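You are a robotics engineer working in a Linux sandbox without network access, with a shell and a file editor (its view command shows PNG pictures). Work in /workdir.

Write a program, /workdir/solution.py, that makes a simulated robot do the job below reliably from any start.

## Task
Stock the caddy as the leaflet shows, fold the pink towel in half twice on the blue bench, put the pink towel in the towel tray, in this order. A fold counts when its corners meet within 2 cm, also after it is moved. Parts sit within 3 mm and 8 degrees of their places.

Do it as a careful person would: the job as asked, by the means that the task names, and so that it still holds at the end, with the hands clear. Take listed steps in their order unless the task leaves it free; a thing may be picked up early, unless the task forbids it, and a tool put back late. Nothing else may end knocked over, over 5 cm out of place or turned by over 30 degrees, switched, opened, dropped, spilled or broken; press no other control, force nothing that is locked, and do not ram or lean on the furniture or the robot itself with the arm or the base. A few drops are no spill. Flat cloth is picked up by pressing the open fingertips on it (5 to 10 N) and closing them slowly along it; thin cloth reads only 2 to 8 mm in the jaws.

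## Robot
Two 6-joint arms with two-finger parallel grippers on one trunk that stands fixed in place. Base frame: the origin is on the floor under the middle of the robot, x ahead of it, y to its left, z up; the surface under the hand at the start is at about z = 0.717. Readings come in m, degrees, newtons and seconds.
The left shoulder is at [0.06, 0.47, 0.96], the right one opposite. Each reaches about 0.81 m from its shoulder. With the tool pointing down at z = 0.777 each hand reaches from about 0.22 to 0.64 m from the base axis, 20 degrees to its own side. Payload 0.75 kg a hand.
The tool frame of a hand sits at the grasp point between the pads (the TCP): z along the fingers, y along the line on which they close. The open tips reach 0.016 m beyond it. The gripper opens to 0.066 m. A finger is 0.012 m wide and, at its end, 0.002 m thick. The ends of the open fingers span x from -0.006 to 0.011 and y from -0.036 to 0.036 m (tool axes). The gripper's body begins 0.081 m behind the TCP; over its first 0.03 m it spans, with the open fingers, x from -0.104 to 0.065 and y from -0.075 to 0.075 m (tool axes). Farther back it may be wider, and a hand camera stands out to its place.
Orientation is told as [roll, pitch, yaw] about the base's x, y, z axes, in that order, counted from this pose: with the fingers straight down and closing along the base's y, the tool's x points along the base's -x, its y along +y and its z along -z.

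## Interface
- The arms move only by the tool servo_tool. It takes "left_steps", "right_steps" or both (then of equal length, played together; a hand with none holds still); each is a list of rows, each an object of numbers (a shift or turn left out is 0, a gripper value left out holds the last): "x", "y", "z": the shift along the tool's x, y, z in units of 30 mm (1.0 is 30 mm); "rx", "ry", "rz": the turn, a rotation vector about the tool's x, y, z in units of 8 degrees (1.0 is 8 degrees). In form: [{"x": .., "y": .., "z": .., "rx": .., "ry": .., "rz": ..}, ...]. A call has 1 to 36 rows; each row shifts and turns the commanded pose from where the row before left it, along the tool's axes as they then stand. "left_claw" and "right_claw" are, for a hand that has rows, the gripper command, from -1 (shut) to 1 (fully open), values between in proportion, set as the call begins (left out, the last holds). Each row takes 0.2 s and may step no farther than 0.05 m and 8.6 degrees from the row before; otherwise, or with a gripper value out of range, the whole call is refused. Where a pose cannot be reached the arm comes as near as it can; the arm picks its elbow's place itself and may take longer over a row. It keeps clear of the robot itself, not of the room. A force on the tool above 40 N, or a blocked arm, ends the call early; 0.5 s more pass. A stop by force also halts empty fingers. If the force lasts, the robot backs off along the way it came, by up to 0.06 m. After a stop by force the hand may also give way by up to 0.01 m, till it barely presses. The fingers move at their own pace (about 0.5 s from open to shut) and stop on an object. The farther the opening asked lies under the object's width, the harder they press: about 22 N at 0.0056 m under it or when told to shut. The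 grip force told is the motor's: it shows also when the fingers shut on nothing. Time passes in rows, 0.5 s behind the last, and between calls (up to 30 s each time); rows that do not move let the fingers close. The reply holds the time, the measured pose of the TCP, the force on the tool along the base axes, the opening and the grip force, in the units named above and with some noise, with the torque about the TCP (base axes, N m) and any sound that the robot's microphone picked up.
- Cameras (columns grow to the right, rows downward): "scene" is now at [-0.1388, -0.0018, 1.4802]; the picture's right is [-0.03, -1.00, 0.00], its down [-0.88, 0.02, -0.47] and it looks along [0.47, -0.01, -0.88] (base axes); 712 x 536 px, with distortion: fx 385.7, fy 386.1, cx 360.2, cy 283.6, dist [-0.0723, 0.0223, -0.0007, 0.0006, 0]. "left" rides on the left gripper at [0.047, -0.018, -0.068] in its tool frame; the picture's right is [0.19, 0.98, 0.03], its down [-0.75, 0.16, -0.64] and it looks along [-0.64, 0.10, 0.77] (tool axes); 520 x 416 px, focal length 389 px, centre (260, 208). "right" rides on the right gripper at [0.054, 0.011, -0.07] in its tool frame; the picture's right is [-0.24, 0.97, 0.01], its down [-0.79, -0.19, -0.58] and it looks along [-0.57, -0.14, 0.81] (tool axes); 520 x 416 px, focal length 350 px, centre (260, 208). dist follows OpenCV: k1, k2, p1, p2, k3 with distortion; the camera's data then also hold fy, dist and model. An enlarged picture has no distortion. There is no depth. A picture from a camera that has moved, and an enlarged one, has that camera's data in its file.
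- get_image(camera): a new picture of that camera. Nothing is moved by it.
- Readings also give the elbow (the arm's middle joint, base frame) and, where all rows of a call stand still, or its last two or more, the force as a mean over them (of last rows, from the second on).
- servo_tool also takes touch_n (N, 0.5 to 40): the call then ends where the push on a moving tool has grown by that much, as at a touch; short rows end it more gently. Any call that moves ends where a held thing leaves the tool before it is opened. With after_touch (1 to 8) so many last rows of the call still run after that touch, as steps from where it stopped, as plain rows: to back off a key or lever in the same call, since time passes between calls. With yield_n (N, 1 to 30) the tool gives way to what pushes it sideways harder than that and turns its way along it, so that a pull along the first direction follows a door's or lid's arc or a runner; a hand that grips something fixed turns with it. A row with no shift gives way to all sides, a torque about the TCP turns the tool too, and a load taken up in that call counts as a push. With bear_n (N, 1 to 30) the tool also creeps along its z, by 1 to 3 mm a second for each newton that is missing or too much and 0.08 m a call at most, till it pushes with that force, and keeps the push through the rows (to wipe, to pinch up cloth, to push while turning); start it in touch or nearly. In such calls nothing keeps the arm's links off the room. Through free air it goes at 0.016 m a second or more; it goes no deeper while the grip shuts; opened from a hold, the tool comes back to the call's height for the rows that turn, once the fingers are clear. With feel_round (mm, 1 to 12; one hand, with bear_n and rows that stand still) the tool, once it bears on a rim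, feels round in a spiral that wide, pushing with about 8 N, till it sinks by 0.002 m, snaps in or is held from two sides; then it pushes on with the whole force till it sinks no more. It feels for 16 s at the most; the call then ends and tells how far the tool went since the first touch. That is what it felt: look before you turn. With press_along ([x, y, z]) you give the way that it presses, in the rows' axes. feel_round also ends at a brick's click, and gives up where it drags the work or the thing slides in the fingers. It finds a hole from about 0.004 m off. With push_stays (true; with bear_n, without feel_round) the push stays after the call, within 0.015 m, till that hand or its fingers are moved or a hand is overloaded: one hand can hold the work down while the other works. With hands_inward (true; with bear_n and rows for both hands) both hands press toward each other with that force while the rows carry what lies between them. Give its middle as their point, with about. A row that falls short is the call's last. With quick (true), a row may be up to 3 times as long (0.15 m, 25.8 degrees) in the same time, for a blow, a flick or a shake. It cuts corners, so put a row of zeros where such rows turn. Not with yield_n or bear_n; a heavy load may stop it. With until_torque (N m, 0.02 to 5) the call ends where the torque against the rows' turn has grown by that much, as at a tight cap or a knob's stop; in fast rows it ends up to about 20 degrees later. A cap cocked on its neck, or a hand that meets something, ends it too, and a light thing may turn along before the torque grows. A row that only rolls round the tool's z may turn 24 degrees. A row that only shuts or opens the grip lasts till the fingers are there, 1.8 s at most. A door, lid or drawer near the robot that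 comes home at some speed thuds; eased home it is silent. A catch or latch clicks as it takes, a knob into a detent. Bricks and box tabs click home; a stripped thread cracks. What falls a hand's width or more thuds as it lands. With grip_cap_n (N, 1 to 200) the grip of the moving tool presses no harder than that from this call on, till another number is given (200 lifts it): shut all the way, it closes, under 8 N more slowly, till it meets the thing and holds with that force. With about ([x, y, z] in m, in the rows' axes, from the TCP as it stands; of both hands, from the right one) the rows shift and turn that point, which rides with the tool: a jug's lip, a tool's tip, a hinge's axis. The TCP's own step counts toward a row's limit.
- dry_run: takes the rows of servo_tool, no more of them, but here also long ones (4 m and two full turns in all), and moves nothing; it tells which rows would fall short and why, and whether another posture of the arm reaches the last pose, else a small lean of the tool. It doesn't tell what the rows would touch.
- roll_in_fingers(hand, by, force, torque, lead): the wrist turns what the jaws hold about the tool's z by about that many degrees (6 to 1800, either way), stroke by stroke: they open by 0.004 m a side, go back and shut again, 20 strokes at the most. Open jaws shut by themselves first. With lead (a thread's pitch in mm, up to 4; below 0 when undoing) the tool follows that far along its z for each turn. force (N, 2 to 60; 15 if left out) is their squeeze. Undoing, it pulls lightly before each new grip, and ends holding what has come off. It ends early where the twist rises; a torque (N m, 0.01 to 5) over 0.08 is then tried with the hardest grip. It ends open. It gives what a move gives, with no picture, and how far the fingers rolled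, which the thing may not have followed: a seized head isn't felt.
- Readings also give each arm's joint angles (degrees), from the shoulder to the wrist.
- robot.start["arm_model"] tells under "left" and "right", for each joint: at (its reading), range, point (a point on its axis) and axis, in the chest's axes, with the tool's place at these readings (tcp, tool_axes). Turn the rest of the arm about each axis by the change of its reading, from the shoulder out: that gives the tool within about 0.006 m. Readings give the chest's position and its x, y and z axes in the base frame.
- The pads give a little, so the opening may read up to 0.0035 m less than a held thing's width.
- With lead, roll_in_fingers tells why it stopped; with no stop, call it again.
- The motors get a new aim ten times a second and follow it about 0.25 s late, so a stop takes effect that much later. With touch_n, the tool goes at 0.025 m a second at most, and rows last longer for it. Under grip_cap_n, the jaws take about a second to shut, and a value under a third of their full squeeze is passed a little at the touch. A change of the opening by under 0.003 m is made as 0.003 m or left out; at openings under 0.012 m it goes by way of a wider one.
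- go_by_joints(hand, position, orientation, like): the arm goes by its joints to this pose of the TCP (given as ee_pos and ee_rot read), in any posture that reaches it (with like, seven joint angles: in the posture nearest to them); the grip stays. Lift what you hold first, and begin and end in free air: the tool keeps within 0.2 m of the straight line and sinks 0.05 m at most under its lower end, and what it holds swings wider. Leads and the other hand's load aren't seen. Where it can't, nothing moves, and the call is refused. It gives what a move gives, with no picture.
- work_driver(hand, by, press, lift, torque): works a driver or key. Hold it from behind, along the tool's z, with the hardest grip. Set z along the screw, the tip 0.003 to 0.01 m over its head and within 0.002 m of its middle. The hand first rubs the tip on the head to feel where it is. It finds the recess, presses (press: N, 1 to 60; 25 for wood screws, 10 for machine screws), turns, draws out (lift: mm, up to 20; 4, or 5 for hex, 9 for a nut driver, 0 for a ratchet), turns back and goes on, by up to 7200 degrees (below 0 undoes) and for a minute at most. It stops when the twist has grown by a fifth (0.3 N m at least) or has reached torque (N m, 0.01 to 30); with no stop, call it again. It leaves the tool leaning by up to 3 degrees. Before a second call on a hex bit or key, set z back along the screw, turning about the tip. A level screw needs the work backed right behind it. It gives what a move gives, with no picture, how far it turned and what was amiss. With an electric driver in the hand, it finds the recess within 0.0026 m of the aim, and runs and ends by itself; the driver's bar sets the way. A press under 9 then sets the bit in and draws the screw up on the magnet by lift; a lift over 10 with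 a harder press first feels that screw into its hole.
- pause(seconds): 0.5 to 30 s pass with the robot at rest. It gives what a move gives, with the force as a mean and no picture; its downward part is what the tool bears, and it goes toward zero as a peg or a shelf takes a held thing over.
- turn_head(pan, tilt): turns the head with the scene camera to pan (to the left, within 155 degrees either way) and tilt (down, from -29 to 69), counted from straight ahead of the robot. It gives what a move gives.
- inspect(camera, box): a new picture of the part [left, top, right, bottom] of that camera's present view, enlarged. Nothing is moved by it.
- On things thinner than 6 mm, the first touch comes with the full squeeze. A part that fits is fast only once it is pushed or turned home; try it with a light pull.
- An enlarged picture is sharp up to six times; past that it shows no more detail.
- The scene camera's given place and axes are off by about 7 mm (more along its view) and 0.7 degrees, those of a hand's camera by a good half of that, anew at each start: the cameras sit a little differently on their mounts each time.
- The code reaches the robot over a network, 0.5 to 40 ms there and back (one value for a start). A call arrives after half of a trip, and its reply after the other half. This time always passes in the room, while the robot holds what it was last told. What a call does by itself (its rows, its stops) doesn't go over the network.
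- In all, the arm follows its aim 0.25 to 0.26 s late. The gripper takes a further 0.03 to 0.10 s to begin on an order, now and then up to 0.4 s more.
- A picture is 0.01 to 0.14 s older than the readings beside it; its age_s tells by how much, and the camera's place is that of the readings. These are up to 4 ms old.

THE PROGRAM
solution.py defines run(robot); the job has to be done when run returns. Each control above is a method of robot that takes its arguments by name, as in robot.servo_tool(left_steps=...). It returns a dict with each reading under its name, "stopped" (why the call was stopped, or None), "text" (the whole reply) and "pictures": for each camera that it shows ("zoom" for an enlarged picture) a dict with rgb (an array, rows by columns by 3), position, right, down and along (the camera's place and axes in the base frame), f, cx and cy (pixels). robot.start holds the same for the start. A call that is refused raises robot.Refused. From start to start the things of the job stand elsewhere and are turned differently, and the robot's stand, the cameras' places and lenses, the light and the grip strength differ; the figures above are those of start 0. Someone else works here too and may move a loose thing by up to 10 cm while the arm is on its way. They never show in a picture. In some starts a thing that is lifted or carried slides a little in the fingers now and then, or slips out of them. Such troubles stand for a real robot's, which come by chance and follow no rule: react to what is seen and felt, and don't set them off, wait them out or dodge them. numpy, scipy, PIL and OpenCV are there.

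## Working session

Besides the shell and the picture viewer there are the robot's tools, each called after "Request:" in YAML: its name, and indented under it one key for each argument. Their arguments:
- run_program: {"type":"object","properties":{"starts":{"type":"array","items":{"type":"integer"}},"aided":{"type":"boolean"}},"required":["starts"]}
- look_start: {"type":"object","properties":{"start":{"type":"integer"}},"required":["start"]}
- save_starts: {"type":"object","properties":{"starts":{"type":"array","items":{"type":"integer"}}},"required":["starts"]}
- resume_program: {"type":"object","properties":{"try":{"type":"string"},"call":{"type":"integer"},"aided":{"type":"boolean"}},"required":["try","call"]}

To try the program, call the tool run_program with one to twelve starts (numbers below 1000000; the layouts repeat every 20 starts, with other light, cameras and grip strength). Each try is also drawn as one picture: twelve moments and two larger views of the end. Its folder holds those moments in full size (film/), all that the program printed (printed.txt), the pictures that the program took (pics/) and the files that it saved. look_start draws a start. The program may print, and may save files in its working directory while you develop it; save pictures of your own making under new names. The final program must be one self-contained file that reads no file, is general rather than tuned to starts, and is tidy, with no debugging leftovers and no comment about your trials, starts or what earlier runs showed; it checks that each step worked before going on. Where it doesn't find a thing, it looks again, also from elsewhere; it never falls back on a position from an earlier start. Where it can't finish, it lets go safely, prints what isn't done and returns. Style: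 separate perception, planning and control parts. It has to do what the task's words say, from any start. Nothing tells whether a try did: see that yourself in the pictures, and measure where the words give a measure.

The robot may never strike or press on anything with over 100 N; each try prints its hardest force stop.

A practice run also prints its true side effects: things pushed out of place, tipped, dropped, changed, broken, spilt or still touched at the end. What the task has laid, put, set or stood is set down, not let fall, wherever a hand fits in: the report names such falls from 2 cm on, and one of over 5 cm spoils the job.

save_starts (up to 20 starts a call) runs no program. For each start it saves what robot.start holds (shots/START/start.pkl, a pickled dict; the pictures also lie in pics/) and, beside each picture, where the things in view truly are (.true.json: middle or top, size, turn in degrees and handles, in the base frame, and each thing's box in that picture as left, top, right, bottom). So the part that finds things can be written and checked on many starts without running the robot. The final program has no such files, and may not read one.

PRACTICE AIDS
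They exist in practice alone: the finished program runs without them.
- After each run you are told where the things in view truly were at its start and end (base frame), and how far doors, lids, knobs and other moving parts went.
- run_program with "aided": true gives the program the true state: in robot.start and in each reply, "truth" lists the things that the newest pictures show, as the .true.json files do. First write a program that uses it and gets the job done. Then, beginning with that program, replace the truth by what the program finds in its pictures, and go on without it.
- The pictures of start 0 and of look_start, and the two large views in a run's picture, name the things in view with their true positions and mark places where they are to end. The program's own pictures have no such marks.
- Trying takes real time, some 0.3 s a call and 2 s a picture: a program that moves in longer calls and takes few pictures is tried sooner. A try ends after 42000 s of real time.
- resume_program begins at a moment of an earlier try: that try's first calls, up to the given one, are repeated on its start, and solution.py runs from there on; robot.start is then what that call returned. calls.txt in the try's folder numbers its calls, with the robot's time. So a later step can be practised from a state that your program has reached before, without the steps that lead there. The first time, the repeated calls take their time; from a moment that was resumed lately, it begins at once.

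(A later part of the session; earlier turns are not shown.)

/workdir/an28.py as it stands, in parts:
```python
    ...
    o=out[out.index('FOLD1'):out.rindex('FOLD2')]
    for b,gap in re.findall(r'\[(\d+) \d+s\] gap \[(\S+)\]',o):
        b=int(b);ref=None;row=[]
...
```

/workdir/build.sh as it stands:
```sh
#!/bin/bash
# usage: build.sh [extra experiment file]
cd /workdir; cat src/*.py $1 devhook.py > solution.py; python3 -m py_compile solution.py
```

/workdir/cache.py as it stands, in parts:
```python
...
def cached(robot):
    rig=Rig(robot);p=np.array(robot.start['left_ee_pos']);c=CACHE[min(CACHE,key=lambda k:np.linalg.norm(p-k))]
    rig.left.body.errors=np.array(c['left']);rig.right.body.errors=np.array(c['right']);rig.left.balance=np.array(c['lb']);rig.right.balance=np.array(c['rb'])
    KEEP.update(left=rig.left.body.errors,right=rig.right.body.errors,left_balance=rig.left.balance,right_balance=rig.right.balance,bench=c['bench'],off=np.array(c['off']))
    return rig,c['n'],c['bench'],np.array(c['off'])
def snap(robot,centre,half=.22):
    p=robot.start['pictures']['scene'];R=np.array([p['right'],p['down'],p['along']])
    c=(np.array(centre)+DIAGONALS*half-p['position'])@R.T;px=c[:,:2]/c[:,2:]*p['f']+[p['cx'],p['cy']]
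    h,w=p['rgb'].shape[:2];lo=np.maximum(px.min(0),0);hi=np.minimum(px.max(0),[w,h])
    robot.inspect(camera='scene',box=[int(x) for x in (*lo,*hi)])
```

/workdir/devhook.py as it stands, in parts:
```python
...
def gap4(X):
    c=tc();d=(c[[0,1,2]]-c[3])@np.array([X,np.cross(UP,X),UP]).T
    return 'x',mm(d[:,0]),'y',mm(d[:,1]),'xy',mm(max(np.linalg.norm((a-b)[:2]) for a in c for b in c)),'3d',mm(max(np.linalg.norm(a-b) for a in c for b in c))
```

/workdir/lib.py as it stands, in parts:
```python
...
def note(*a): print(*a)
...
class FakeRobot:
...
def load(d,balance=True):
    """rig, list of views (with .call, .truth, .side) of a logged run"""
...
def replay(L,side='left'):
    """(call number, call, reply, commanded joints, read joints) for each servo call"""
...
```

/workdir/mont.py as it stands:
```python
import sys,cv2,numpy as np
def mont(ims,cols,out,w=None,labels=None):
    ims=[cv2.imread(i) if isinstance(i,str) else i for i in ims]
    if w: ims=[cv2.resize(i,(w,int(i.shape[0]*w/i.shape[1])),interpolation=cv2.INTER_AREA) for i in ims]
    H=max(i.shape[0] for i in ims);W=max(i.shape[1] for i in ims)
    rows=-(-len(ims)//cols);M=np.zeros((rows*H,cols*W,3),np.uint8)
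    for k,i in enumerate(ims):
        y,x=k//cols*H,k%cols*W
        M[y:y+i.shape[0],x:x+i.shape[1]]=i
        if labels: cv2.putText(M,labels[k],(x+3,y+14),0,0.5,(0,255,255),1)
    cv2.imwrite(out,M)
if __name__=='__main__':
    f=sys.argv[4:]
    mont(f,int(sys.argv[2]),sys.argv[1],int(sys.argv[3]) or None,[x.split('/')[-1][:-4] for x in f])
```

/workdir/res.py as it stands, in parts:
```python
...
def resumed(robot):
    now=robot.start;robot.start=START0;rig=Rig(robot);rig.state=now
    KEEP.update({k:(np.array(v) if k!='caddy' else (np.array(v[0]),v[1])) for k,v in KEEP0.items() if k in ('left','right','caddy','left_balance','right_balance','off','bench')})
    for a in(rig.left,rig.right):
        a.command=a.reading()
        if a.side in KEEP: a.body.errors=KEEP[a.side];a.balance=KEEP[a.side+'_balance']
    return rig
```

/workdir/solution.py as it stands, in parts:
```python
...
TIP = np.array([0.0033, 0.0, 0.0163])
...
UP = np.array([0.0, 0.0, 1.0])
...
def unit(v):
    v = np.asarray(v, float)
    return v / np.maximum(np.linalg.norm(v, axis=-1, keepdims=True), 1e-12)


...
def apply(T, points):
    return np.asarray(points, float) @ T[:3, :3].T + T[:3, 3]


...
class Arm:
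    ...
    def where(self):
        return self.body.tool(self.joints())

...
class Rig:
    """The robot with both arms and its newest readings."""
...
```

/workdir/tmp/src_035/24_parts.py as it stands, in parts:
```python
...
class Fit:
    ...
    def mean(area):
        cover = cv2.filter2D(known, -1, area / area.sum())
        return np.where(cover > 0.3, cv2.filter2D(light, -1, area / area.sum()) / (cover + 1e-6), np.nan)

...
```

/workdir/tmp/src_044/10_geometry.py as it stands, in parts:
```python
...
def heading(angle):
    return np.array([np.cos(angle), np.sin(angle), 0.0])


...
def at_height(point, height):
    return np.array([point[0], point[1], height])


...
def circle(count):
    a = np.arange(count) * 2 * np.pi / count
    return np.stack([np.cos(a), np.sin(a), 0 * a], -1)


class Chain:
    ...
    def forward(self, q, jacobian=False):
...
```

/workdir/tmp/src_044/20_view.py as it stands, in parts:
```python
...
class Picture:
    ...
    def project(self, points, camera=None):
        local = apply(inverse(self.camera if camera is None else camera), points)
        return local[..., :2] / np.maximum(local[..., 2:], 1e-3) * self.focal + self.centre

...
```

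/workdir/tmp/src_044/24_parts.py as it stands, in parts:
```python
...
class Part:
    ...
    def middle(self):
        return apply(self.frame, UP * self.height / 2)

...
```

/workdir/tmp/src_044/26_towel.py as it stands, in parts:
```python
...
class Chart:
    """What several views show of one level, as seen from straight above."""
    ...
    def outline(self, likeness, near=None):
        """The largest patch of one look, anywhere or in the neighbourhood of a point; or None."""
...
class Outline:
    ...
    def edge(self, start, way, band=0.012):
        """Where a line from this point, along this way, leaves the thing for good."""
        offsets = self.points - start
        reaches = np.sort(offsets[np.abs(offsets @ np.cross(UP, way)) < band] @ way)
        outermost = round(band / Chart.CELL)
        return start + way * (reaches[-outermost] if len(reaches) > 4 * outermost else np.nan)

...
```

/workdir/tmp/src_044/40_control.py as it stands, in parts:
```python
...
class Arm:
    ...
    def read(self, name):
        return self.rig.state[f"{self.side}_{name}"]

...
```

```bash
cd /workdir && cat > an31.py <<'E'
# crops of the hand-camera views after FOLD2
import sys,re;from lib import *
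ims=[];lab=[]
for r in sys.argv[1:]:
    d='runs/'+r;rig,V,caddy,L=load(d);out=open(d+'/out.txt').read()
    b=int(re.findall(r'\[(\d+) \d+s\] FOLD2',out)[-1])
    for v in [v for v in V if v.call>b][:2]:
        t=[t for t in v.truth if t['name']=='pink towel'][0]
        px=v.project(np.array(t['centre'])+0.12*circle(12));c=(px.max(0)+px.min(0))/2;k=400/np.ptp(px,axis=0).max()
        A=np.array([[-k,0,200+k*c[0]],[0,-k,200+k*c[1]]]);ims.append(cv2.warpAffine(bgr(v),A,(400,400),flags=cv2.INTER_CUBIC));lab.append(r[9:]+':%d'%v.call)
mont(ims,4,'tmp/m.png',400,lab)
E
python3 an31.py 045_start2 045_start9 045_start29 043_start33; cat exf2.py | head -50; cat var.py
```

```text
def gap4(X=None):
    c=tc();d=c[[0,1,2]]-c[3]
    if X is not None: d=d@np.array([X,np.cross(UP,X),UP]).T
    return mm(d),'xy',mm(max(np.linalg.norm((a-b)[:2]) for a in c for b in c)),'3d',mm(max(np.linalg.norm(a-b) for a in c for b in c))
def outline(R,q,bench,h):
    v=[look_at(R,q,.3,y,-25,0,bench+.1) for y in (0,70)]
    ch=Chart(v,bench+h);pt=ch.patch(pinkness);cl=Cloth(*ch.box(pt),ch.grid[pt]);note('outline',mm(cl.half*2),mm(cl.middle));return cl
def lay(rig,t,yaw,s,bench):
    R=rig.right;Y=heading(yaw+np.pi/2);t=np.array([t[0],t[1],bench])
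    for a,h in ((-.08,.18),(-.07,.145),(-.03,.105),(.01,.06),(.04,.028)): both(rig,{R:[tip_pose(t+s*a*Y+UP*h,yaw)]},.06,1)
    rig.left.look()
    R.grip(.05,4);R.move(shifted(R.where(),UP*.1),speed=.06,opening=.066);rig.left.look()
    note('LAID',gap4(heading(yaw)),true('pink towel')[0]['lies_open'],true('pink towel')[0]['top_z']-bench)
def rolled(T,a): return T@pose(TIP,turn([a,0,0]))@pose(-TIP)
def fold2(rig,bench,X,Y,width=.05,inset=.02,force=9,hs=.028,along=.072):
    L,R=rig.left,rig.right;yaw=bearing(X)
    c=tc();p=c[[1,2]].mean(0)-along*X+inset*Y;p[2]=bench+.005;T=tip_pose(p,yaw)
    look_at(L,p+UP*.03+.04*Y,.4,-60,15,0,bench+.14)
    R.move(shifted(T,UP*.09));pinch(rig,{R:T},{R:width},force)
    both(rig,{R:[shifted(T,.04*Y+UP*.1),shifted(T,.0*Y+UP*.18)]},.08,3)
    d=tc();q=d[[0,3]].mean(0)-along*X-(inset+width/2-.003)*Y;q[2]=bench
    def at(back,h,r=0): return {R:[rolled(tip_pose(q-back*Y+UP*h,yaw),-r)]}
    for w in ((.11,.125),(.055,.075),(0,hs)): both(rig,at(*w),.06,1)
    for k in (1,2): both(rig,at(-.0145*k,hs,.04*k),.04,0,opening=.008+.029*k)
    note('open',gap4(X))
    both(rig,at(-.06,hs+.008,.2),.04,0);both(rig,at(-.08,.1,.2),.07,3);L.look();note('FOLD2',gap4(X),true('pink towel')[0]['top_z']-bench)
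    return q-.03*Y
VAR=(.046,.06,-.75)
```

View /workdir/tmp/m.png

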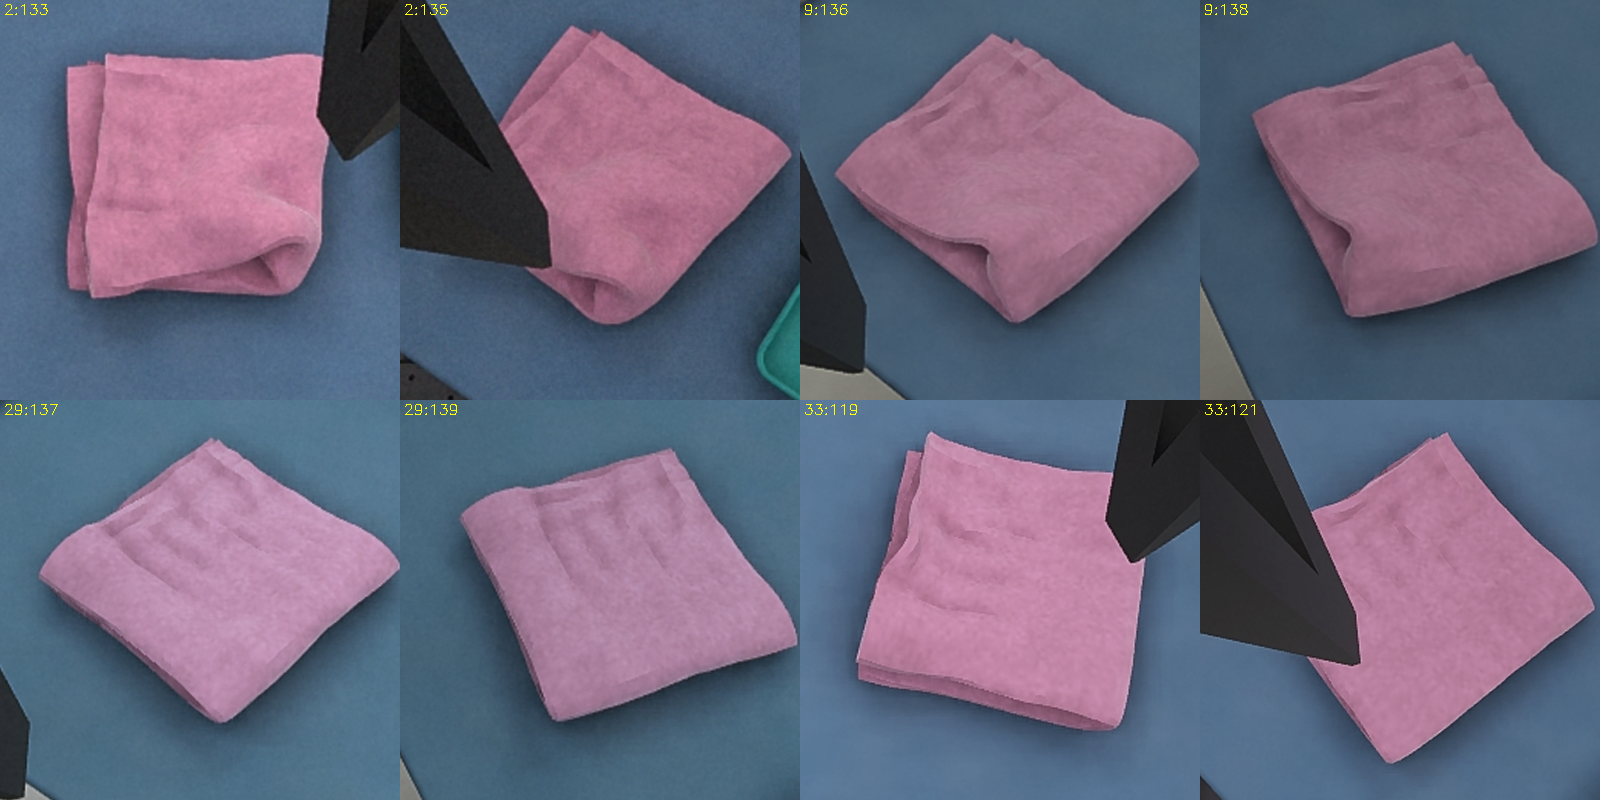

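```bash
cd /workdir && cat > an32.py <<'E'
# decomposition of the first fold's offset
import sys,re;from lib import *
R={'left':[],'right':[]}
for d in sorted(sum([glob.glob(f'runs/{r}_start*') for r in sys.argv[1:]],[])):
    out=open(d+'/out.txt').read()
    if 'FOLD1' not in out or (d[5:8]<'045' and d[-2:] in('19','39')): continue
    L=pickle.load(open(d+'/log.pkl','rb'));rig=Rig(FakeRobot(L['start']));K=L['keep']
    for a in(rig.left,rig.right): a.body.errors=K[a.side]
    b=int(re.findall(r'\[(\d+) \d+s\] FOLD1',out)[0]);g=int(re.findall(r'\[(\d+) \d+s\] closed',out)[0]);p=int(re.findall(r'\[(\d+) \d+s\] corner ',out)[0]);f=int(re.findall(r'\[(\d+) \d+s\] far ',out)[0])
    def st(n):
        while 'left_ee_pos' not in L['calls'][n-1][2]: n-=1
        rep=L['calls'][n-1][2];rig.state=rep
        return np.array([t for t in rep['truth'] if t['name']=='pink towel'][0]['own_corners'])+K.get('off',0),[apply(a.where(),TIP) for a in(rig.left,rig.right)]
    c0,_=st(p);Y=unit((c0[3]-c0[2])*[1,1,0]);M=np.array([np.cross(Y,UP),Y]).T*1e3
    _,tp=st(g-4);_,tg=st(g);cf,_=st(f);cr,tr=st(b-2);ce,_=st(b)
    ce_=re.findall(r'\] corner \[.*?\] (\[.*?\])',out)[:2];fa=re.findall(r'\] far (\S+) (\S+) (\[.*?\])',out)[:2]
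    lead=eval(re.findall(r'LAYER_LEAD = (.*)',open(d+'/solution.py').read())[0])
    for i,s in enumerate(R):
        row=np.r_[(ce[i]-ce[3-i])@M-[0,lead[s]*1e3],np.array(eval(ce_[i]))@M/1e3,(tp[i]-c0[i])@M,(tg[i]-c0[i])@M,eval(fa[i][2])[:2],(tr[i]-cf[3-i])@M-[0,lead[s]*1e3],(ce[3-i]-cf[3-i])@M,fa[i][1]=='None']
        R[s].append((d[5:],row))
for s in R:
    print(s,'result-lead | corner err | press-corner | closed-corner | far err | release tip-far-lead | far moved | None')
    for d,r in R[s]: print('%-12s'%d,' | '.join('%3d %3d'%tuple(np.round(r[k:k+2])) for k in range(0,14,2)),int(r[14]))
    A=np.array([r for _,r in R[s]]);print('mean',A.mean(0).round(1));print('std',A.std(0).round(1))
pickle.dump(R,open('tmp/f1.pkl','wb'))
E
python3 an32.py 043 044 045
```

```text
left result-lead | corner err | press-corner | closed-corner | far err | release tip-far-lead | far moved | None
043_start21   -2  -7 |   0  -4 |  19 -15 |  19 -16 |   3  -2 | -39 -15 |   8   4 0
043_start22    0  -3 |   2  -2 |  20 -16 |  22 -18 |   2  -2 | -40 -16 |   3   1 0
043_start25    0  -7 |   1  -3 |  17 -14 |  18 -14 |   6  -1 | -34 -16 |   8   2 0
043_start27    3  -3 |   3  -2 |  21 -15 |  21 -17 |   4   0 | -35 -16 |   2   0 0
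043_start28   -1  -2 |   0  -4 |  18 -18 |  20 -20 |   2   1 | -39 -14 |   8  -1 1
043_start33   -3  -1 |   2   0 |  20 -14 |  22 -15 |   2   1 | -40 -13 |   5   0 0
043_start35   -2  -3 |   1  -3 |  19 -15 |  20 -17 |   1  -1 | -41 -16 |   1  -1 0
043_start36    0  -2 |   0  -3 |  18 -17 |  23 -18 |   0  -1 | -42 -16 |   3  -1 0
043_start37   -2  -3 |  -1  -3 |  16 -15 |  18 -15 |  -2   0 | -43 -16 |   6  -1 1
044_start18   -5  -1 |  -1  -4 |  15 -17 |  17 -19 |   1  -2 | -40 -17 |   7  -2 0
045_start19    4  -6 |   2  -4 |  19 -18 |  24 -18 |   8 -10 | -34 -25 |   3  -1 1
045_start2    -2  -6 |   2  -2 |  19 -13 |  20 -14 |   2   0 | -40 -15 |   3   1 0
045_start29   -4  -6 |   2  -3 |  17 -17 |  17 -19 |   1  -2 | -40 -18 |   6  -3 0
045_start39   -5   0 |   2  -3 |  21 -15 |  22 -15 |   1  -2 | -40 -17 |   6  -2 0
045_start9     0  -4 |   2  -3 |  18 -15 |  18 -15 |   2  -3 | -37 -16 |   3   0 0
mean [ -1.2  -3.6   1.1  -3.   18.7 -15.7  20.1 -16.6   2.2  -1.6 -38.8 -16.2   4.8  -0.4   0.2]
std [2.4 2.2 1.  1.  1.6 1.3 2.1 1.8 2.3 2.5 2.6 2.6 2.3 1.8 0.4]
right result-lead | corner err | press-corner | closed-corner | far err | release tip-far-lead | far moved | None
043_start21    7   2 |   0   0 |  16  12 |  18  13 |  -7   0 | -48  17 | -15   4 1
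043_start22    6   8 |  -1   1 |  16  19 |  18  19 |  -4   1 | -46  22 |  -9   1 1
043_start25    4   3 |   1  -2 |  18  11 |  20  11 |  -4  -1 | -45  15 | -11   2 0
043_start27    6   7 |  -2   2 |  15  14 |  16  13 |  -7   1 | -49  17 | -12   2 0
043_start28    3   3 |   0  -1 |  17  10 |  20  10 |  -2   0 | -45  16 |  -7   1 0
043_start33    7  13 |  -1   1 |  17  13 |  18  13 |  -6   2 | -45  19 |  -9   2 1
043_start35    9   7 |  -1  -1 |  15  11 |  15  10 |  -3   1 | -43  16 |  -9   0 1
043_start36    1   4 |   0   1 |  18  15 |  18  18 |  -4   3 | -46  19 |  -4   0 1
043_start37    6   9 |   0  -3 |  17   9 |  19   9 |  -2   1 | -45  16 |  -6   1 0
044_start18    6   8 |  -1   0 |  15  12 |  17  10 |  -4  -2 | -45  16 |  -8   1 1
045_start19    3   2 |  -2   1 |  16  14 |  18  13 |  -5  -3 | -48  14 |  -8   1 1
045_start2     4   3 |  -3   0 |  13  13 |  15  14 |  -3   1 | -46  16 | -10   2 0
045_start29    5   4 |   1   0 |  18  12 |  20  11 |  -1  -3 | -42  14 |  -7   1 1
045_start39    1  14 |  -2   1 |  15  12 |  17  12 |  -4   1 | -48  18 |  -4   0 0
045_start9     7   4 |   0  -1 |  17  13 |  21  12 |  -3   2 | -43  20 | -10   4 0
mean [  5.    6.1  -0.7  -0.   16.3  12.5  18.   12.6  -3.9   0.3 -45.8  17.   -8.5   1.6   0.5]
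std [2.2 3.7 1.1 1.3 1.4 2.2 1.8 2.6 1.7 1.7 2.  2.2 2.7 1.2 0.5]
```

```bash
cd /workdir && cat > an33.py <<'E'
# left camera's view of the lifted strip, and first view after the fold
import sys,re;from lib import *
ims=[];lab=[]
for r in sys.argv[1:]:
    d='runs/'+r;rig,V,caddy,L=load(d);out=open(d+'/out.txt').read()
    a=int(re.findall(r'\[(\d+) \d+s\] end ',out)[-1]);b=int(re.findall(r'\[(\d+) \d+s\] FOLD2',out)[-1])
    for v in [v for v in V if v.call<=a][-1:]+[v for v in V if v.call>b][:1]:
        t=[t for t in v.truth if t['name']=='pink towel'][0]
        px=v.project(np.array(t['centre'])+0.125*circle(12));c=(px.max(0)+px.min(0))/2;k=266/np.ptp(px,axis=0).max()
        A=np.array([[-k,0,133+k*c[0]],[0,-k,133+k*c[1]]]);ims.append(cv2.warpAffine(bgr(v),A,(266,266),flags=cv2.INTER_CUBIC));lab.append(r[9:]+':%d'%v.call)
mont(ims,6,'tmp/m.png',266,lab)
E
python3 an33.py 045_start2 045_start9 043_start28 043_start36 043_start27 045_start39 043_start22 043_start25 043_start35 045_start29 043_start37 043_start33
```

```text
(no output)
```

View /workdir/tmp/m.png

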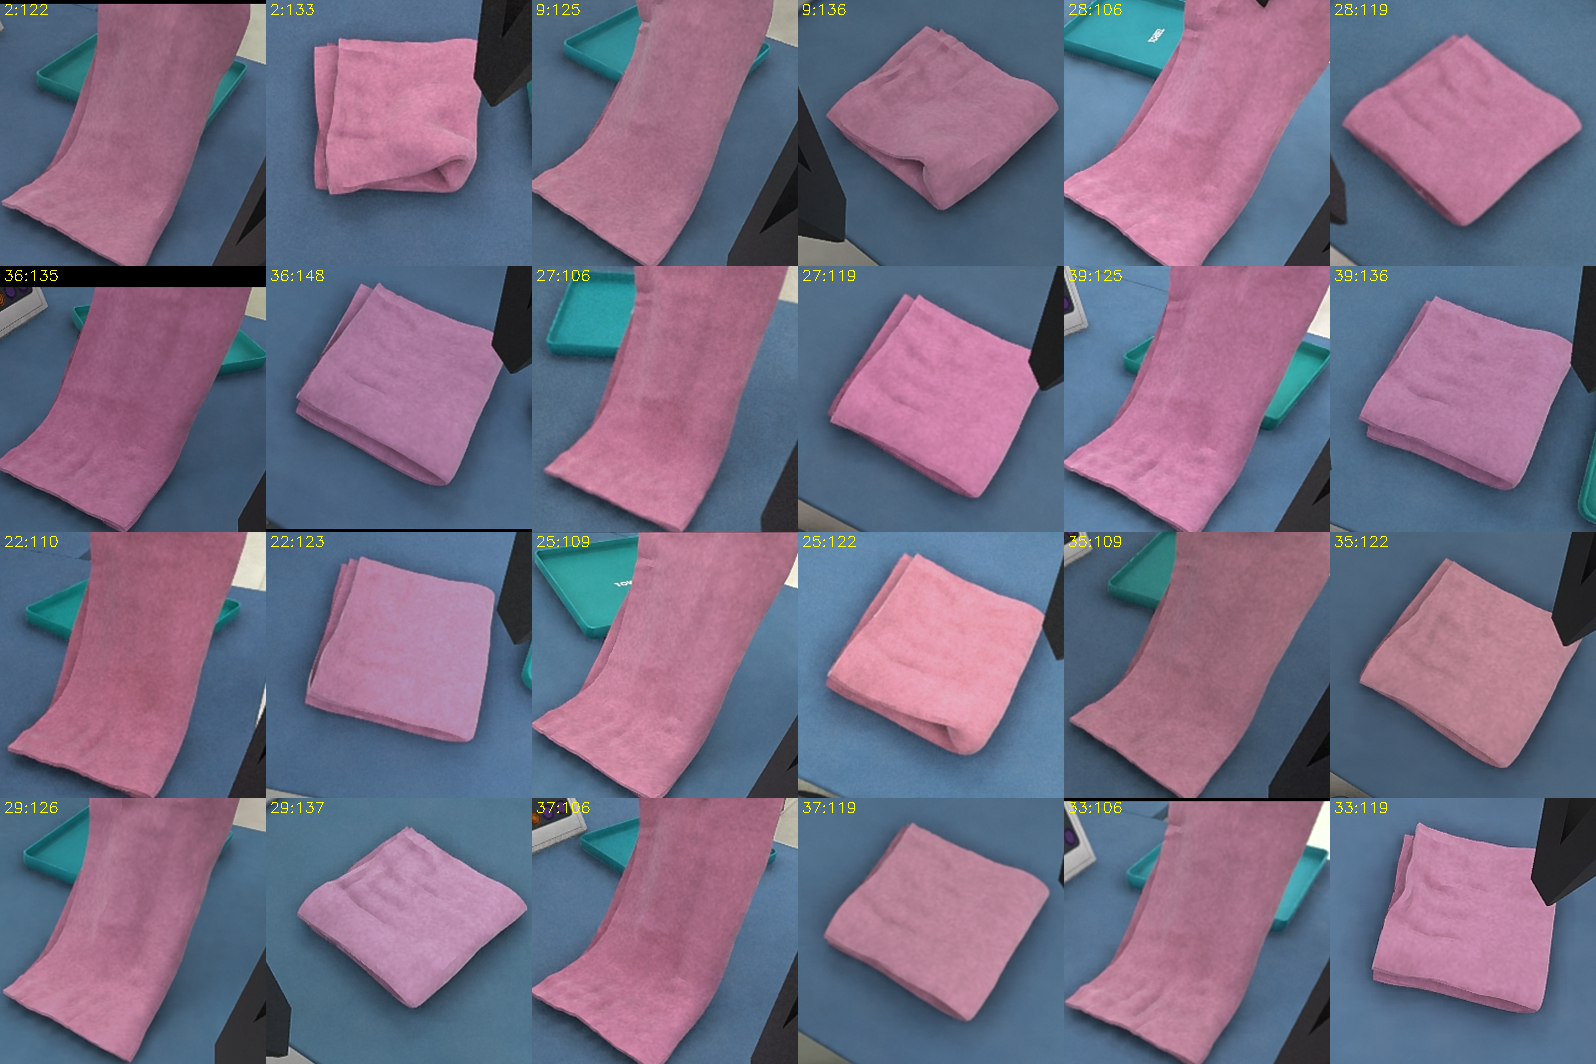

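```bash
cd /workdir && cat > an34.py <<'E'
# lean of the hand during fold 2 against the result
import sys,re;from lib import *
for d in sorted(sum([glob.glob(f'runs/{r}_start*') for r in sys.argv[1:]],[])):
    out=open(d+'/out.txt').read()
    if 'FOLD2' not in out or 'FOLD1' not in out: continue
    L=pickle.load(open(d+'/log.pkl','rb'));rig=Rig(FakeRobot(L['start']));K=L['keep']
    for a in(rig.left,rig.right): a.body.errors=K[a.side]
    o=out[:out.rindex('FOLD2')+5];n=lambda key:int(re.findall(r'\[(\d+) \d+s\] '+key,o)[-1])
    def st(n):
        while 'left_ee_pos' not in L['calls'][n-1][2]: n-=1
        rep=L['calls'][n-1][2];rig.state=rep;T=rig.right.where()
        return np.array([t for t in rep['truth'] if t['name']=='pink towel'][0]['own_corners']),T
    c1,_=st(n('FOLD1'));Y=unit((c1[3]-c1[2])*[1,1,0]);M=np.array([np.cross(Y,UP),Y]).T
    ln=lambda k:'%3d %3d'%tuple(np.degrees(np.arcsin(st(k)[1][:3,2]@M)).round())
    c2,_=st(n('FOLD2'));G=(c2[0]-c2[3]+c2[1]-c2[2])@Y*1e3
    print('%-12s'%d[5:],re.findall(r'gap \[(\S+)\]',o)[-1].ljust(7),'F' if 'FAIL the towel' in o else ' ','lean',ln(n('closed')),'|',ln(n('end ')),'|',ln(n('FOLD2')-3),' lead %3d %3d'%((c1[0]-c1[3])@Y*1e3,(c1[1]-c1[2])@Y*1e3),' G %3d'%G,'G+slack %3d'%(G+(c1[1]-c1[2]-c1[0]+c1[3])@Y*1e3),' ot %3d'%((c2[2]-c2[3])@Y*1e3))
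E
python3 an34.py 036 037 038 039 040 041 042 043 044 045 2>&1 | tail -60
```

```text
042_start20  0.0125    lean   0   3 |   0   0 |   3   5  lead   6  10  G  23 G+slack  26  ot  -4
042_start23  0.0062    lean  -1   3 |   0   0 |   0   0  lead   7  15  G  22 G+slack  29  ot   2
042_start26  0.0129    lean  -1   3 |   0   0 |   0   0  lead   6   9  G  20 G+slack  23  ot -11
042_start29  0.0111    lean  11   3 |   7   9 |  15  22  lead   2   7  G  20 G+slack  24  ot   0
042_start30  0.0065    lean   0   3 |   0   0 |   4   5  lead   3   8  G  17 G+slack  22  ot -13
042_start31  0.0066    lean   0   3 |   0   0 |   3   5  lead   7  12  G  20 G+slack  24  ot  -5
042_start32  0.0103    lean  -1   3 |   0   0 |   0   0  lead   7  11  G  23 G+slack  27  ot  -6
042_start34  0.0065  F lean   0   3 |   0   0 |   7   6  lead   6  10  G  24 G+slack  29  ot  -6
043_start21  0.0064  F lean   0   3 |   0   0 |   0   0  lead   9  11  G  19 G+slack  21  ot  -4
043_start22  0.0071    lean  -1   3 |   0   0 |   2   2  lead  13  17  G  22 G+slack  26  ot  -7
043_start25  0.0065    lean   0   3 |   0   0 |   4   5  lead   9  11  G  21 G+slack  24  ot  -7
043_start27  0.0068    lean   0   3 |   0   0 |   4   5  lead  12  15  G  25 G+slack  28  ot  -4
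043_start28  0.0066    lean   0   3 |   0   0 |   9  19  lead  13  12  G  30 G+slack  28  ot   0
043_start33  0.0063    lean   0   3 |   0   0 |   0   0  lead  15  21  G  13 G+slack  20  ot   3
043_start35  0.0066    lean   0   3 |   0   0 |   1   2  lead  12  15  G  21 G+slack  24  ot   0
043_start36  0.0122  F lean  -1   3 |   0   0 |   5   7  lead  14  13  G  29 G+slack  29  ot  -4
043_start37  0.0069    lean   0   3 |   0   0 |   6  10  lead  12  18  G  19 G+slack  24  ot   0
044_start18  0.0066    lean   0   3 |   0   0 |   6  11  lead  14  17  G  21 G+slack  24  ot   4
044_start19  0.0076  F lean  -1   3 |   4   5 |   6  10  lead  34  66  G  30 G+slack  62  ot  30
044_start39  0.007   F lean  -1   3 |   2   2 |  11  11  lead  12  24  G  30 G+slack  42  ot  19
045_start19  0.0123    lean   0   3 |   0   0 |   6   7  lead   9  10  G  20 G+slack  21  ot  -6
045_start2   0.006     lean  -1   4 |   0   0 |   0   0  lead  10  11  G  35 G+slack  37  ot  -3
045_start29  0.0122    lean   3   3 |   6   7 |  13  20  lead   9  13  G  21 G+slack  24  ot   4
045_start39  0.0065    lean   0   3 |   0   0 |   6   7  lead  16  22  G  24 G+slack  31  ot   5
045_start9   0.0071    lean   6   4 |   6   7 |  13  20  lead  11  13  G  34 G+slack  35  ot   0
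```

```bash
cd /workdir; cat mkres.py; sed -n '/FOLD1/,/FOLD2/p' runs/045_start2/out.txt | cut -c1-120; sed -n '/FOLD1/,/FOLD2/p' runs/045_start9/out.txt | cut -c1-120
cat > mkf2.py <<'E'
# state for resuming fold 2 just after its pinch
import sys,re;from lib import *
d='runs/'+sys.argv[1];rig,V,caddy,L=load(d);out=open(d+'/out.txt').read();K=L['keep'];o=out[:out.rindex('FOLD2')+5]
n=lambda key:int(re.findall(r'\[(\d+) \d+s\] '+key,o)[-1])
g=n('gap');views=[v for v in V if n('FOLD1')<v.call<=n('survey')];cloth=Chart(views,K['bench']+.006).outline(pinkness)
S=dict(bench=K['bench'],off=K['off'].tolist(),yaw=float(cloth.yaw),calls=[(a,k) for a,k,r in L['calls'][g:n('FOLD2')]])
for s in('left','right'):
    a=getattr(rig,s);rp=[x for x in replay(L,s) if x[0]<=g][-1]
    S[s]=(K[s].tolist(),np.asarray(a.balance).tolist(),a.body.chain.forward(rp[3]).tolist())
e=at_height(cloth.edge(cloth.middle+.003*cloth.ahead,-cloth.left),K['bench'])+cloth.left*(.025+1e-3*int(re.findall(r'\] edge (\S+)',o)[-1]))
S['point']=e.tolist();S['margin']=float((cloth.edge(e,cloth.ahead)-e)@cloth.ahead);S['middle']=cloth.middle.tolist()
open('res.py','w').write('S='+repr(S)+'\n'+open('cache.py').read().split('return rig,c[')[1].split('\n',1)[1]);print('resume at',g)
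E
python3 mkf2.py 045_start2
cat > ex18.py <<'E'
def run(robot):
    for a,k in S['calls']:
        getattr(robot,a)(**k)
        if 'right_steps' in k: snap(robot,np.array(S['point'])+[0,.05,.05],.14)
    note('FOLD2',gap4(heading(S['yaw'])))
E
./build.sh "res.py ex18.py"
```

```text
"""mkres.py RUN start : writes res.py with what a resumed program needs"""
import sys,pickle,numpy as np
L=pickle.load(open(f'runs/{sys.argv[1]}_start{sys.argv[2]}/log.pkl','rb'))
def plain(x):
    if isinstance(x,dict): return {k:plain(v) for k,v in x.items() if k not in('rgb','truth','text')}
    if isinstance(x,(np.ndarray,np.floating)): return x.tolist()
    if isinstance(x,(list,tuple)): return [plain(v) for v in x]
    return x
open('res.py','w').write(f'''
START0={plain(L['start'])!r}
KEEP0={plain(L['keep'])!r}
def resumed(robot):
    now=robot.start;robot.start=START0;rig=Rig(robot);rig.state=now
    KEEP.update({{k:(np.array(v) if k!='caddy' else (np.array(v[0]),v[1])) for k,v in KEEP0.items() if k in ('left','right','caddy','left_balance','right_balance','off','bench')}})
    for a in(rig.left,rig.right):
        a.command=a.reading()
        if a.side in KEEP: a.body.errors=KEEP[a.side];a.balance=KEEP[a.side+'_balance']
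    return rig
''')
if len(sys.argv)>3:
    from lib import *
    import re
    d=f'runs/{sys.argv[1]}_start{sys.argv[2]}';n=int(sys.argv[3]);rig,V,c,L=load(d)
    S=[(int(m[1]),int(m[2]),int(m[3])) for l in open(d+'/out.txt') if (m:=re.match(r'\[(\d+) \d+s\] survey (\d) \[\S+ \S+ (\d+)',l)) and int(m[1])<=n]
    for name,like,sel in(('CLOTH0',pinkness,[s for s in S if s[2]/1e3<L['keep']['bench']+.0175]),('TRAY0',tealness,[s for s in S if s[2]/1e3>L['keep']['bench']+.0175])):
        k,cnt,z=sel[-1];o=Chart([v for v in V if v.call<=k][-cnt:],z/1e3).outline(like)
        open('res.py','a').write(f'{name}=Outline(np.array({o.points.round(4).tolist()}),np.zeros((0,3)))\n')
[102 180s] FOLD1 [[-2, 10, 5], [3, 12, 8]]
[107 191s] survey 2 [448, -71, 719] [164, 314] 4.817 0.8779
[109 194s] edge -1 [-66, 1, -1]
[113 200s] press [(10.1, [-3, -2, -3])]
[116 204s] !! stopped in row 2 (right hand): the held thing left the tool; the commanded pose is now the measured one {}
[117 205s] closed [(4.7, [-1, 8, -3])]
[118 207s] gap [0.006]
[122 216s] end [-3, 7] [0, 0] [78, 131, 1]
[130 229s] FOLD2 ('x', [0, -8, -4], 'y', [10, 22, -4], 'xy', 26, '3d', 27)
[105 187s] FOLD1 [[0, 12, 3], [7, 13, 5]]
[110 196s] survey 2 [398, 101, 722] [156, 318] 0 0.9161
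[112 200s] edge 1 [-63, 3, -2]
[116 206s] press [(9.4, [-3, -2, -3])]
[120 210s] closed [(8.9, [4, 13, -2])]
[121 212s] gap [0.0071]
[125 220s] end [-1, 10] [1, 2] [75, 130, 2]
[133 233s] FOLD2 ('x', [0, 0, -2], 'y', [12, 23, 1], 'xy', 23, '3d', 25)
resume at 118
```

Request:
resume_program:
  try: "045_start2"
  call: 118
  aided: true

```text
start 2: the program ran to its end; ended at 209 s after 1 calls; force stops 0; side effects: hc towel is still touched; picture: runs/046_start2/film.png
truly, at the start (base frame, m): mouthwash beaker middle [0.462, 0.171, 0.756], turned -81.0 degrees; polish tub middle [0.42, 0.311, 0.741], turned -125.0 degrees; brushing timer middle [0.359, 0.335, 0.755], turned -26.0 degrees; microbrush tube middle [0.331, 0.201, 0.752], turned 96.0 degrees; mixing pot middle [0.278, 0.26, 0.738], turned 50.0 degrees; mixing pot middle [0.325, 0.126, 0.738], turned -14.0 degrees; varnish bottle middle [0.403, 0.24, 0.75], turned 178.0 degrees; varnish bottle middle [0.442, 0.253, 0.75], turned -169.0 degrees; floss dispenser middle [0.273, 0.335, 0.743], turned 2.0 degrees; pink towel middle [0.527, -0.074, 0.714], its own corners [[0.349, 0.058, 0.714], [0.394, -0.241, 0.715], [0.694, -0.202, 0.714], [0.65, 0.097, 0.714]], 100% lying open; blue bench top [0.651, -0.059, 0.712], turned -81.0 degrees; towel tray top [0.549, -0.36, 0.716], turned -98.0 degrees; hygiene set-up board middle [0.455, 0.249, 0.716], turned -81.0 degrees; hygiene caddy middle [0.573, 0.267, 0.732], turned -81.0 degrees
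truly, at the end (base frame, m): mouthwash beaker middle [0.462, 0.171, 0.756], turned -81.0 degrees; polish tub middle [0.42, 0.311, 0.741], turned -125.0 degrees; brushing timer middle [0.359, 0.335, 0.755], turned -26.0 degrees; microbrush tube middle [0.331, 0.201, 0.752], turned 96.0 degrees; mixing pot middle [0.278, 0.26, 0.738], turned 50.0 degrees; mixing pot middle [0.325, 0.126, 0.738], turned -14.0 degrees; varnish bottle middle [0.403, 0.24, 0.75], turned 178.0 degrees; varnish bottle middle [0.442, 0.253, 0.75], turned -169.0 degrees; floss dispenser middle [0.273, 0.335, 0.743], turned 2.0 degrees; pink towel middle [0.443, -0.082, 0.752], its own corners [[0.496, 0.066, 0.719], [0.515, -0.184, 0.838], [0.503, -0.199, 0.825], [0.498, 0.057, 0.714]], 43% lying open; blue bench top [0.651, -0.059, 0.712], turned -81.0 degrees; towel tray top [0.551, -0.372, 0.716], turned -84.0 degrees; towel tray middle [0.551, -0.372, 0.722], turned -84.0 degrees; caddy leaflet middle [0.854, -0.1, 0.852], turned -79.0 degrees; hygiene set-up board middle [0.455, 0.249, 0.716], turned -81.0 degrees
])
      ~~~~~~~~~~~~~~~~~~~~~~~^^^^^^^^^
KeyError: 'scene'
```

```bash
cd /workdir; cat > zooms.py <<'E'
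import pickle,sys,glob,numpy as np,os
from mont import mont
d=sys.argv[1] if len(sys.argv)>1 else max(glob.glob('runs/*'),key=os.path.getmtime)
L=pickle.load(open(d+'/log.pkl','rb'));print(d,open(d+'/out.txt').read()[-900:])
z=[(i+1,np.array(r['pictures']['zoom']['rgb'],np.uint8)[...,::-1].copy()) for i,(n,k,r) in enumerate(L['calls']) if n=='inspect']
if z: mont([x for _,x in z],5,'tmp/m.png',320,[str(i) for i,_ in z])
E
python3 zooms.py
```

```text
runs/046_start2 [1 209s] EXC KeyError: 'scene' [('snap', "p=robot.start['pictures']['scene'];R=np.")]
[1 209s] wall 9.684 cpu 0.009622
```

View /workdir/tmp/m.png

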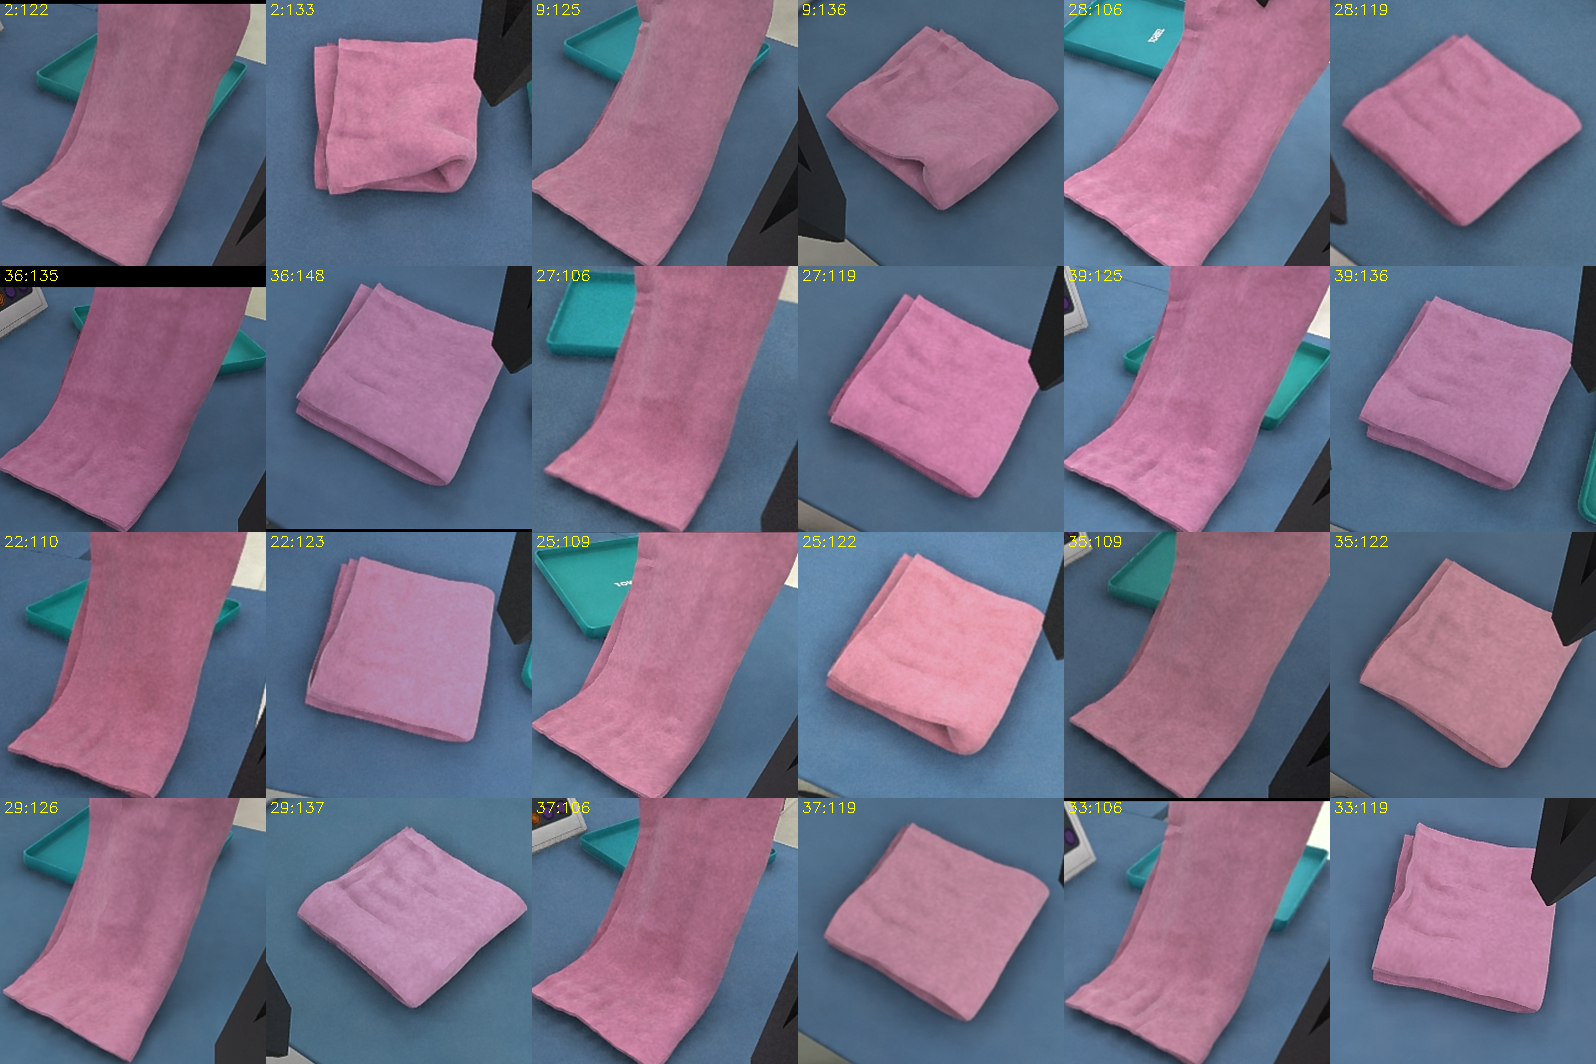

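```bash
cd /workdir; sed -i "s/open('res.py','w')/open('res2.py','w')/" mkf2.py && python3 mkf2.py 045_start2 && python3 mkres.py 045 2 && cat > ex18.py <<'E'
def run(robot):
    resumed(robot)
    for a,k in S['calls']:
        getattr(robot,a)(**k)
        if 'right_steps' in k: snap(robot,np.array(S['point'])+[0,.05,.05],.14)
    note('FOLD2',gap4(heading(S['yaw'])))
E
./build.sh "res.py res2.py ex18.py"
```

```text
resume at 118
```

Request:
resume_program:
  try: "045_start2"
  call: 118
  aided: true

```text
start 2: the program ran to its end; ended at 209 s after 1 calls; force stops 0; side effects: hc towel is still touched; picture: runs/047_start2/film.png
truly, at the start (base frame, m): mouthwash beaker middle [0.462, 0.171, 0.756], turned -81.0 degrees; polish tub middle [0.42, 0.311, 0.741], turned -125.0 degrees; brushing timer middle [0.359, 0.335, 0.755], turned -26.0 degrees; microbrush tube middle [0.331, 0.201, 0.752], turned 96.0 degrees; mixing pot middle [0.278, 0.26, 0.738], turned 50.0 degrees; mixing pot middle [0.325, 0.126, 0.738], turned -14.0 degrees; varnish bottle middle [0.403, 0.24, 0.75], turned 178.0 degrees; varnish bottle middle [0.442, 0.253, 0.75], turned -169.0 degrees; floss dispenser middle [0.273, 0.335, 0.743], turned 2.0 degrees; pink towel middle [0.527, -0.074, 0.714], its own corners [[0.349, 0.058, 0.714], [0.394, -0.241, 0.715], [0.694, -0.202, 0.714], [0.65, 0.097, 0.714]], 100% lying open; blue bench top [0.651, -0.059, 0.712], turned -81.0 degrees; towel tray top [0.549, -0.36, 0.716], turned -98.0 degrees; hygiene set-up board middle [0.455, 0.249, 0.716], turned -81.0 degrees; hygiene caddy middle [0.573, 0.267, 0.732], turned -81.0 degrees
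truly, at the end (base frame, m): mouthwash beaker middle [0.462, 0.171, 0.756], turned -81.0 degrees; polish tub middle [0.42, 0.311, 0.741], turned -125.0 degrees; brushing timer middle [0.359, 0.335, 0.755], turned -26.0 degrees; microbrush tube middle [0.331, 0.201, 0.752], turned 96.0 degrees; mixing pot middle [0.278, 0.26, 0.738], turned 50.0 degrees; mixing pot middle [0.325, 0.126, 0.738], turned -14.0 degrees; varnish bottle middle [0.403, 0.24, 0.75], turned 178.0 degrees; varnish bottle middle [0.442, 0.253, 0.75], turned -169.0 degrees; floss dispenser middle [0.273, 0.335, 0.743], turned 2.0 degrees; pink towel middle [0.443, -0.082, 0.752], its own corners [[0.496, 0.066, 0.719], [0.515, -0.184, 0.838], [0.503, -0.199, 0.825], [0.498, 0.057, 0.714]], 43% lying open; blue bench top [0.651, -0.059, 0.712], turned -81.0 degrees; towel tray top [0.551, -0.372, 0.716], turned -84.0 degrees; towel tray middle [0.551, -0.372, 0.722], turned -84.0 degrees; caddy leaflet middle [0.854, -0.1, 0.852], turned -79.0 degrees; hygiene set-up board middle [0.455, 0.249, 0.716], turned -81.0 degrees
p.minimum(px.max(0),[w,h])
        ~^^^^^^^
KeyError: 'rgb'
```

```bash
cd /workdir; rm tmp/m.png; python3 zooms.py
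```

```text
runs/047_start2 [1 209s] EXC KeyError: 'rgb' [('snap', "h,w=p['rgb'].shape[:2];lo=np.maximum(px.")]
[1 209s] wall 9.933 cpu 0.01021
```

View /workdir/tmp/m.png

```text
The path /workdir/tmp/m.png does not exist. Please provide a valid path.
```

```bash
cd /workdir && sed -i "s/h,w=p\['rgb'\].shape\[:2\]/h,w=536,712/" cache.py && python3 mkf2.py 045_start2 && ./build.sh "res.py res2.py ex18.py"
```

```text
resume at 118
```

Request:
resume_program:
  try: "045_start2"
  call: 118
  aided: true

```text
start 2: the program ran to its end; ended at 229 s after 22 calls; force stops 0; side effects: none; picture: runs/048_start2/film.png
truly, at the start (base frame, m): mouthwash beaker middle [0.462, 0.171, 0.756], turned -81.0 degrees; polish tub middle [0.42, 0.311, 0.741], turned -125.0 degrees; brushing timer middle [0.359, 0.335, 0.755], turned -26.0 degrees; microbrush tube middle [0.331, 0.201, 0.752], turned 96.0 degrees; mixing pot middle [0.278, 0.26, 0.738], turned 50.0 degrees; mixing pot middle [0.325, 0.126, 0.738], turned -14.0 degrees; varnish bottle middle [0.403, 0.24, 0.75], turned 178.0 degrees; varnish bottle middle [0.442, 0.253, 0.75], turned -169.0 degrees; floss dispenser middle [0.273, 0.335, 0.743], turned 2.0 degrees; pink towel middle [0.527, -0.074, 0.714], its own corners [[0.349, 0.058, 0.714], [0.394, -0.241, 0.715], [0.694, -0.202, 0.714], [0.65, 0.097, 0.714]], 100% lying open; blue bench top [0.651, -0.059, 0.712], turned -81.0 degrees; towel tray top [0.549, -0.36, 0.716], turned -98.0 degrees; hygiene set-up board middle [0.455, 0.249, 0.716], turned -81.0 degrees; hygiene caddy middle [0.573, 0.267, 0.732], turned -81.0 degrees
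truly, at the end (base frame, m): mouthwash beaker middle [0.462, 0.171, 0.756], turned -81.0 degrees; polish tub middle [0.42, 0.311, 0.741], turned -125.0 degrees; brushing timer middle [0.359, 0.335, 0.755], turned -26.0 degrees; microbrush tube middle [0.331, 0.201, 0.752], turned 96.0 degrees; mixing pot middle [0.278, 0.26, 0.738], turned 50.0 degrees; mixing pot middle [0.325, 0.126, 0.738], turned -14.0 degrees; varnish bottle middle [0.403, 0.24, 0.75], turned 178.0 degrees; varnish bottle middle [0.442, 0.253, 0.75], turned -169.0 degrees; floss dispenser middle [0.273, 0.335, 0.743], turned 2.0 degrees; pink towel middle [0.455, -0.132, 0.725], its own corners [[0.52, -0.053, 0.719], [0.513, -0.047, 0.723], [0.517, -0.069, 0.731], [0.521, -0.063, 0.714]], 26% lying open; blue bench top [0.651, -0.059, 0.712], turned -81.0 degrees; towel tray top [0.551, -0.372, 0.716], turned -84.0 degrees; hygiene set-up board middle [0.455, 0.249, 0.716], turned -81.0 degrees; hygiene caddy middle [0.573, 0.267, 0.732], turned -81.0 degrees; towel tray middle [0.551, -0.372, 0.722], turned -84.0 degrees; caddy leaflet middle [0.854, -0.1, 0.852], turned -79.0 degrees
```

```bash
cd /workdir; rm -f tmp/m.png; python3 zooms.py
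```

```text
runs/048_start2 [22 228s] FOLD2 ('x', [0, -7, -4], 'y', [10, 17, -6], 'xy', 22, '3d', 24)
[22 228s] wall 82.16 cpu 0.2237
```

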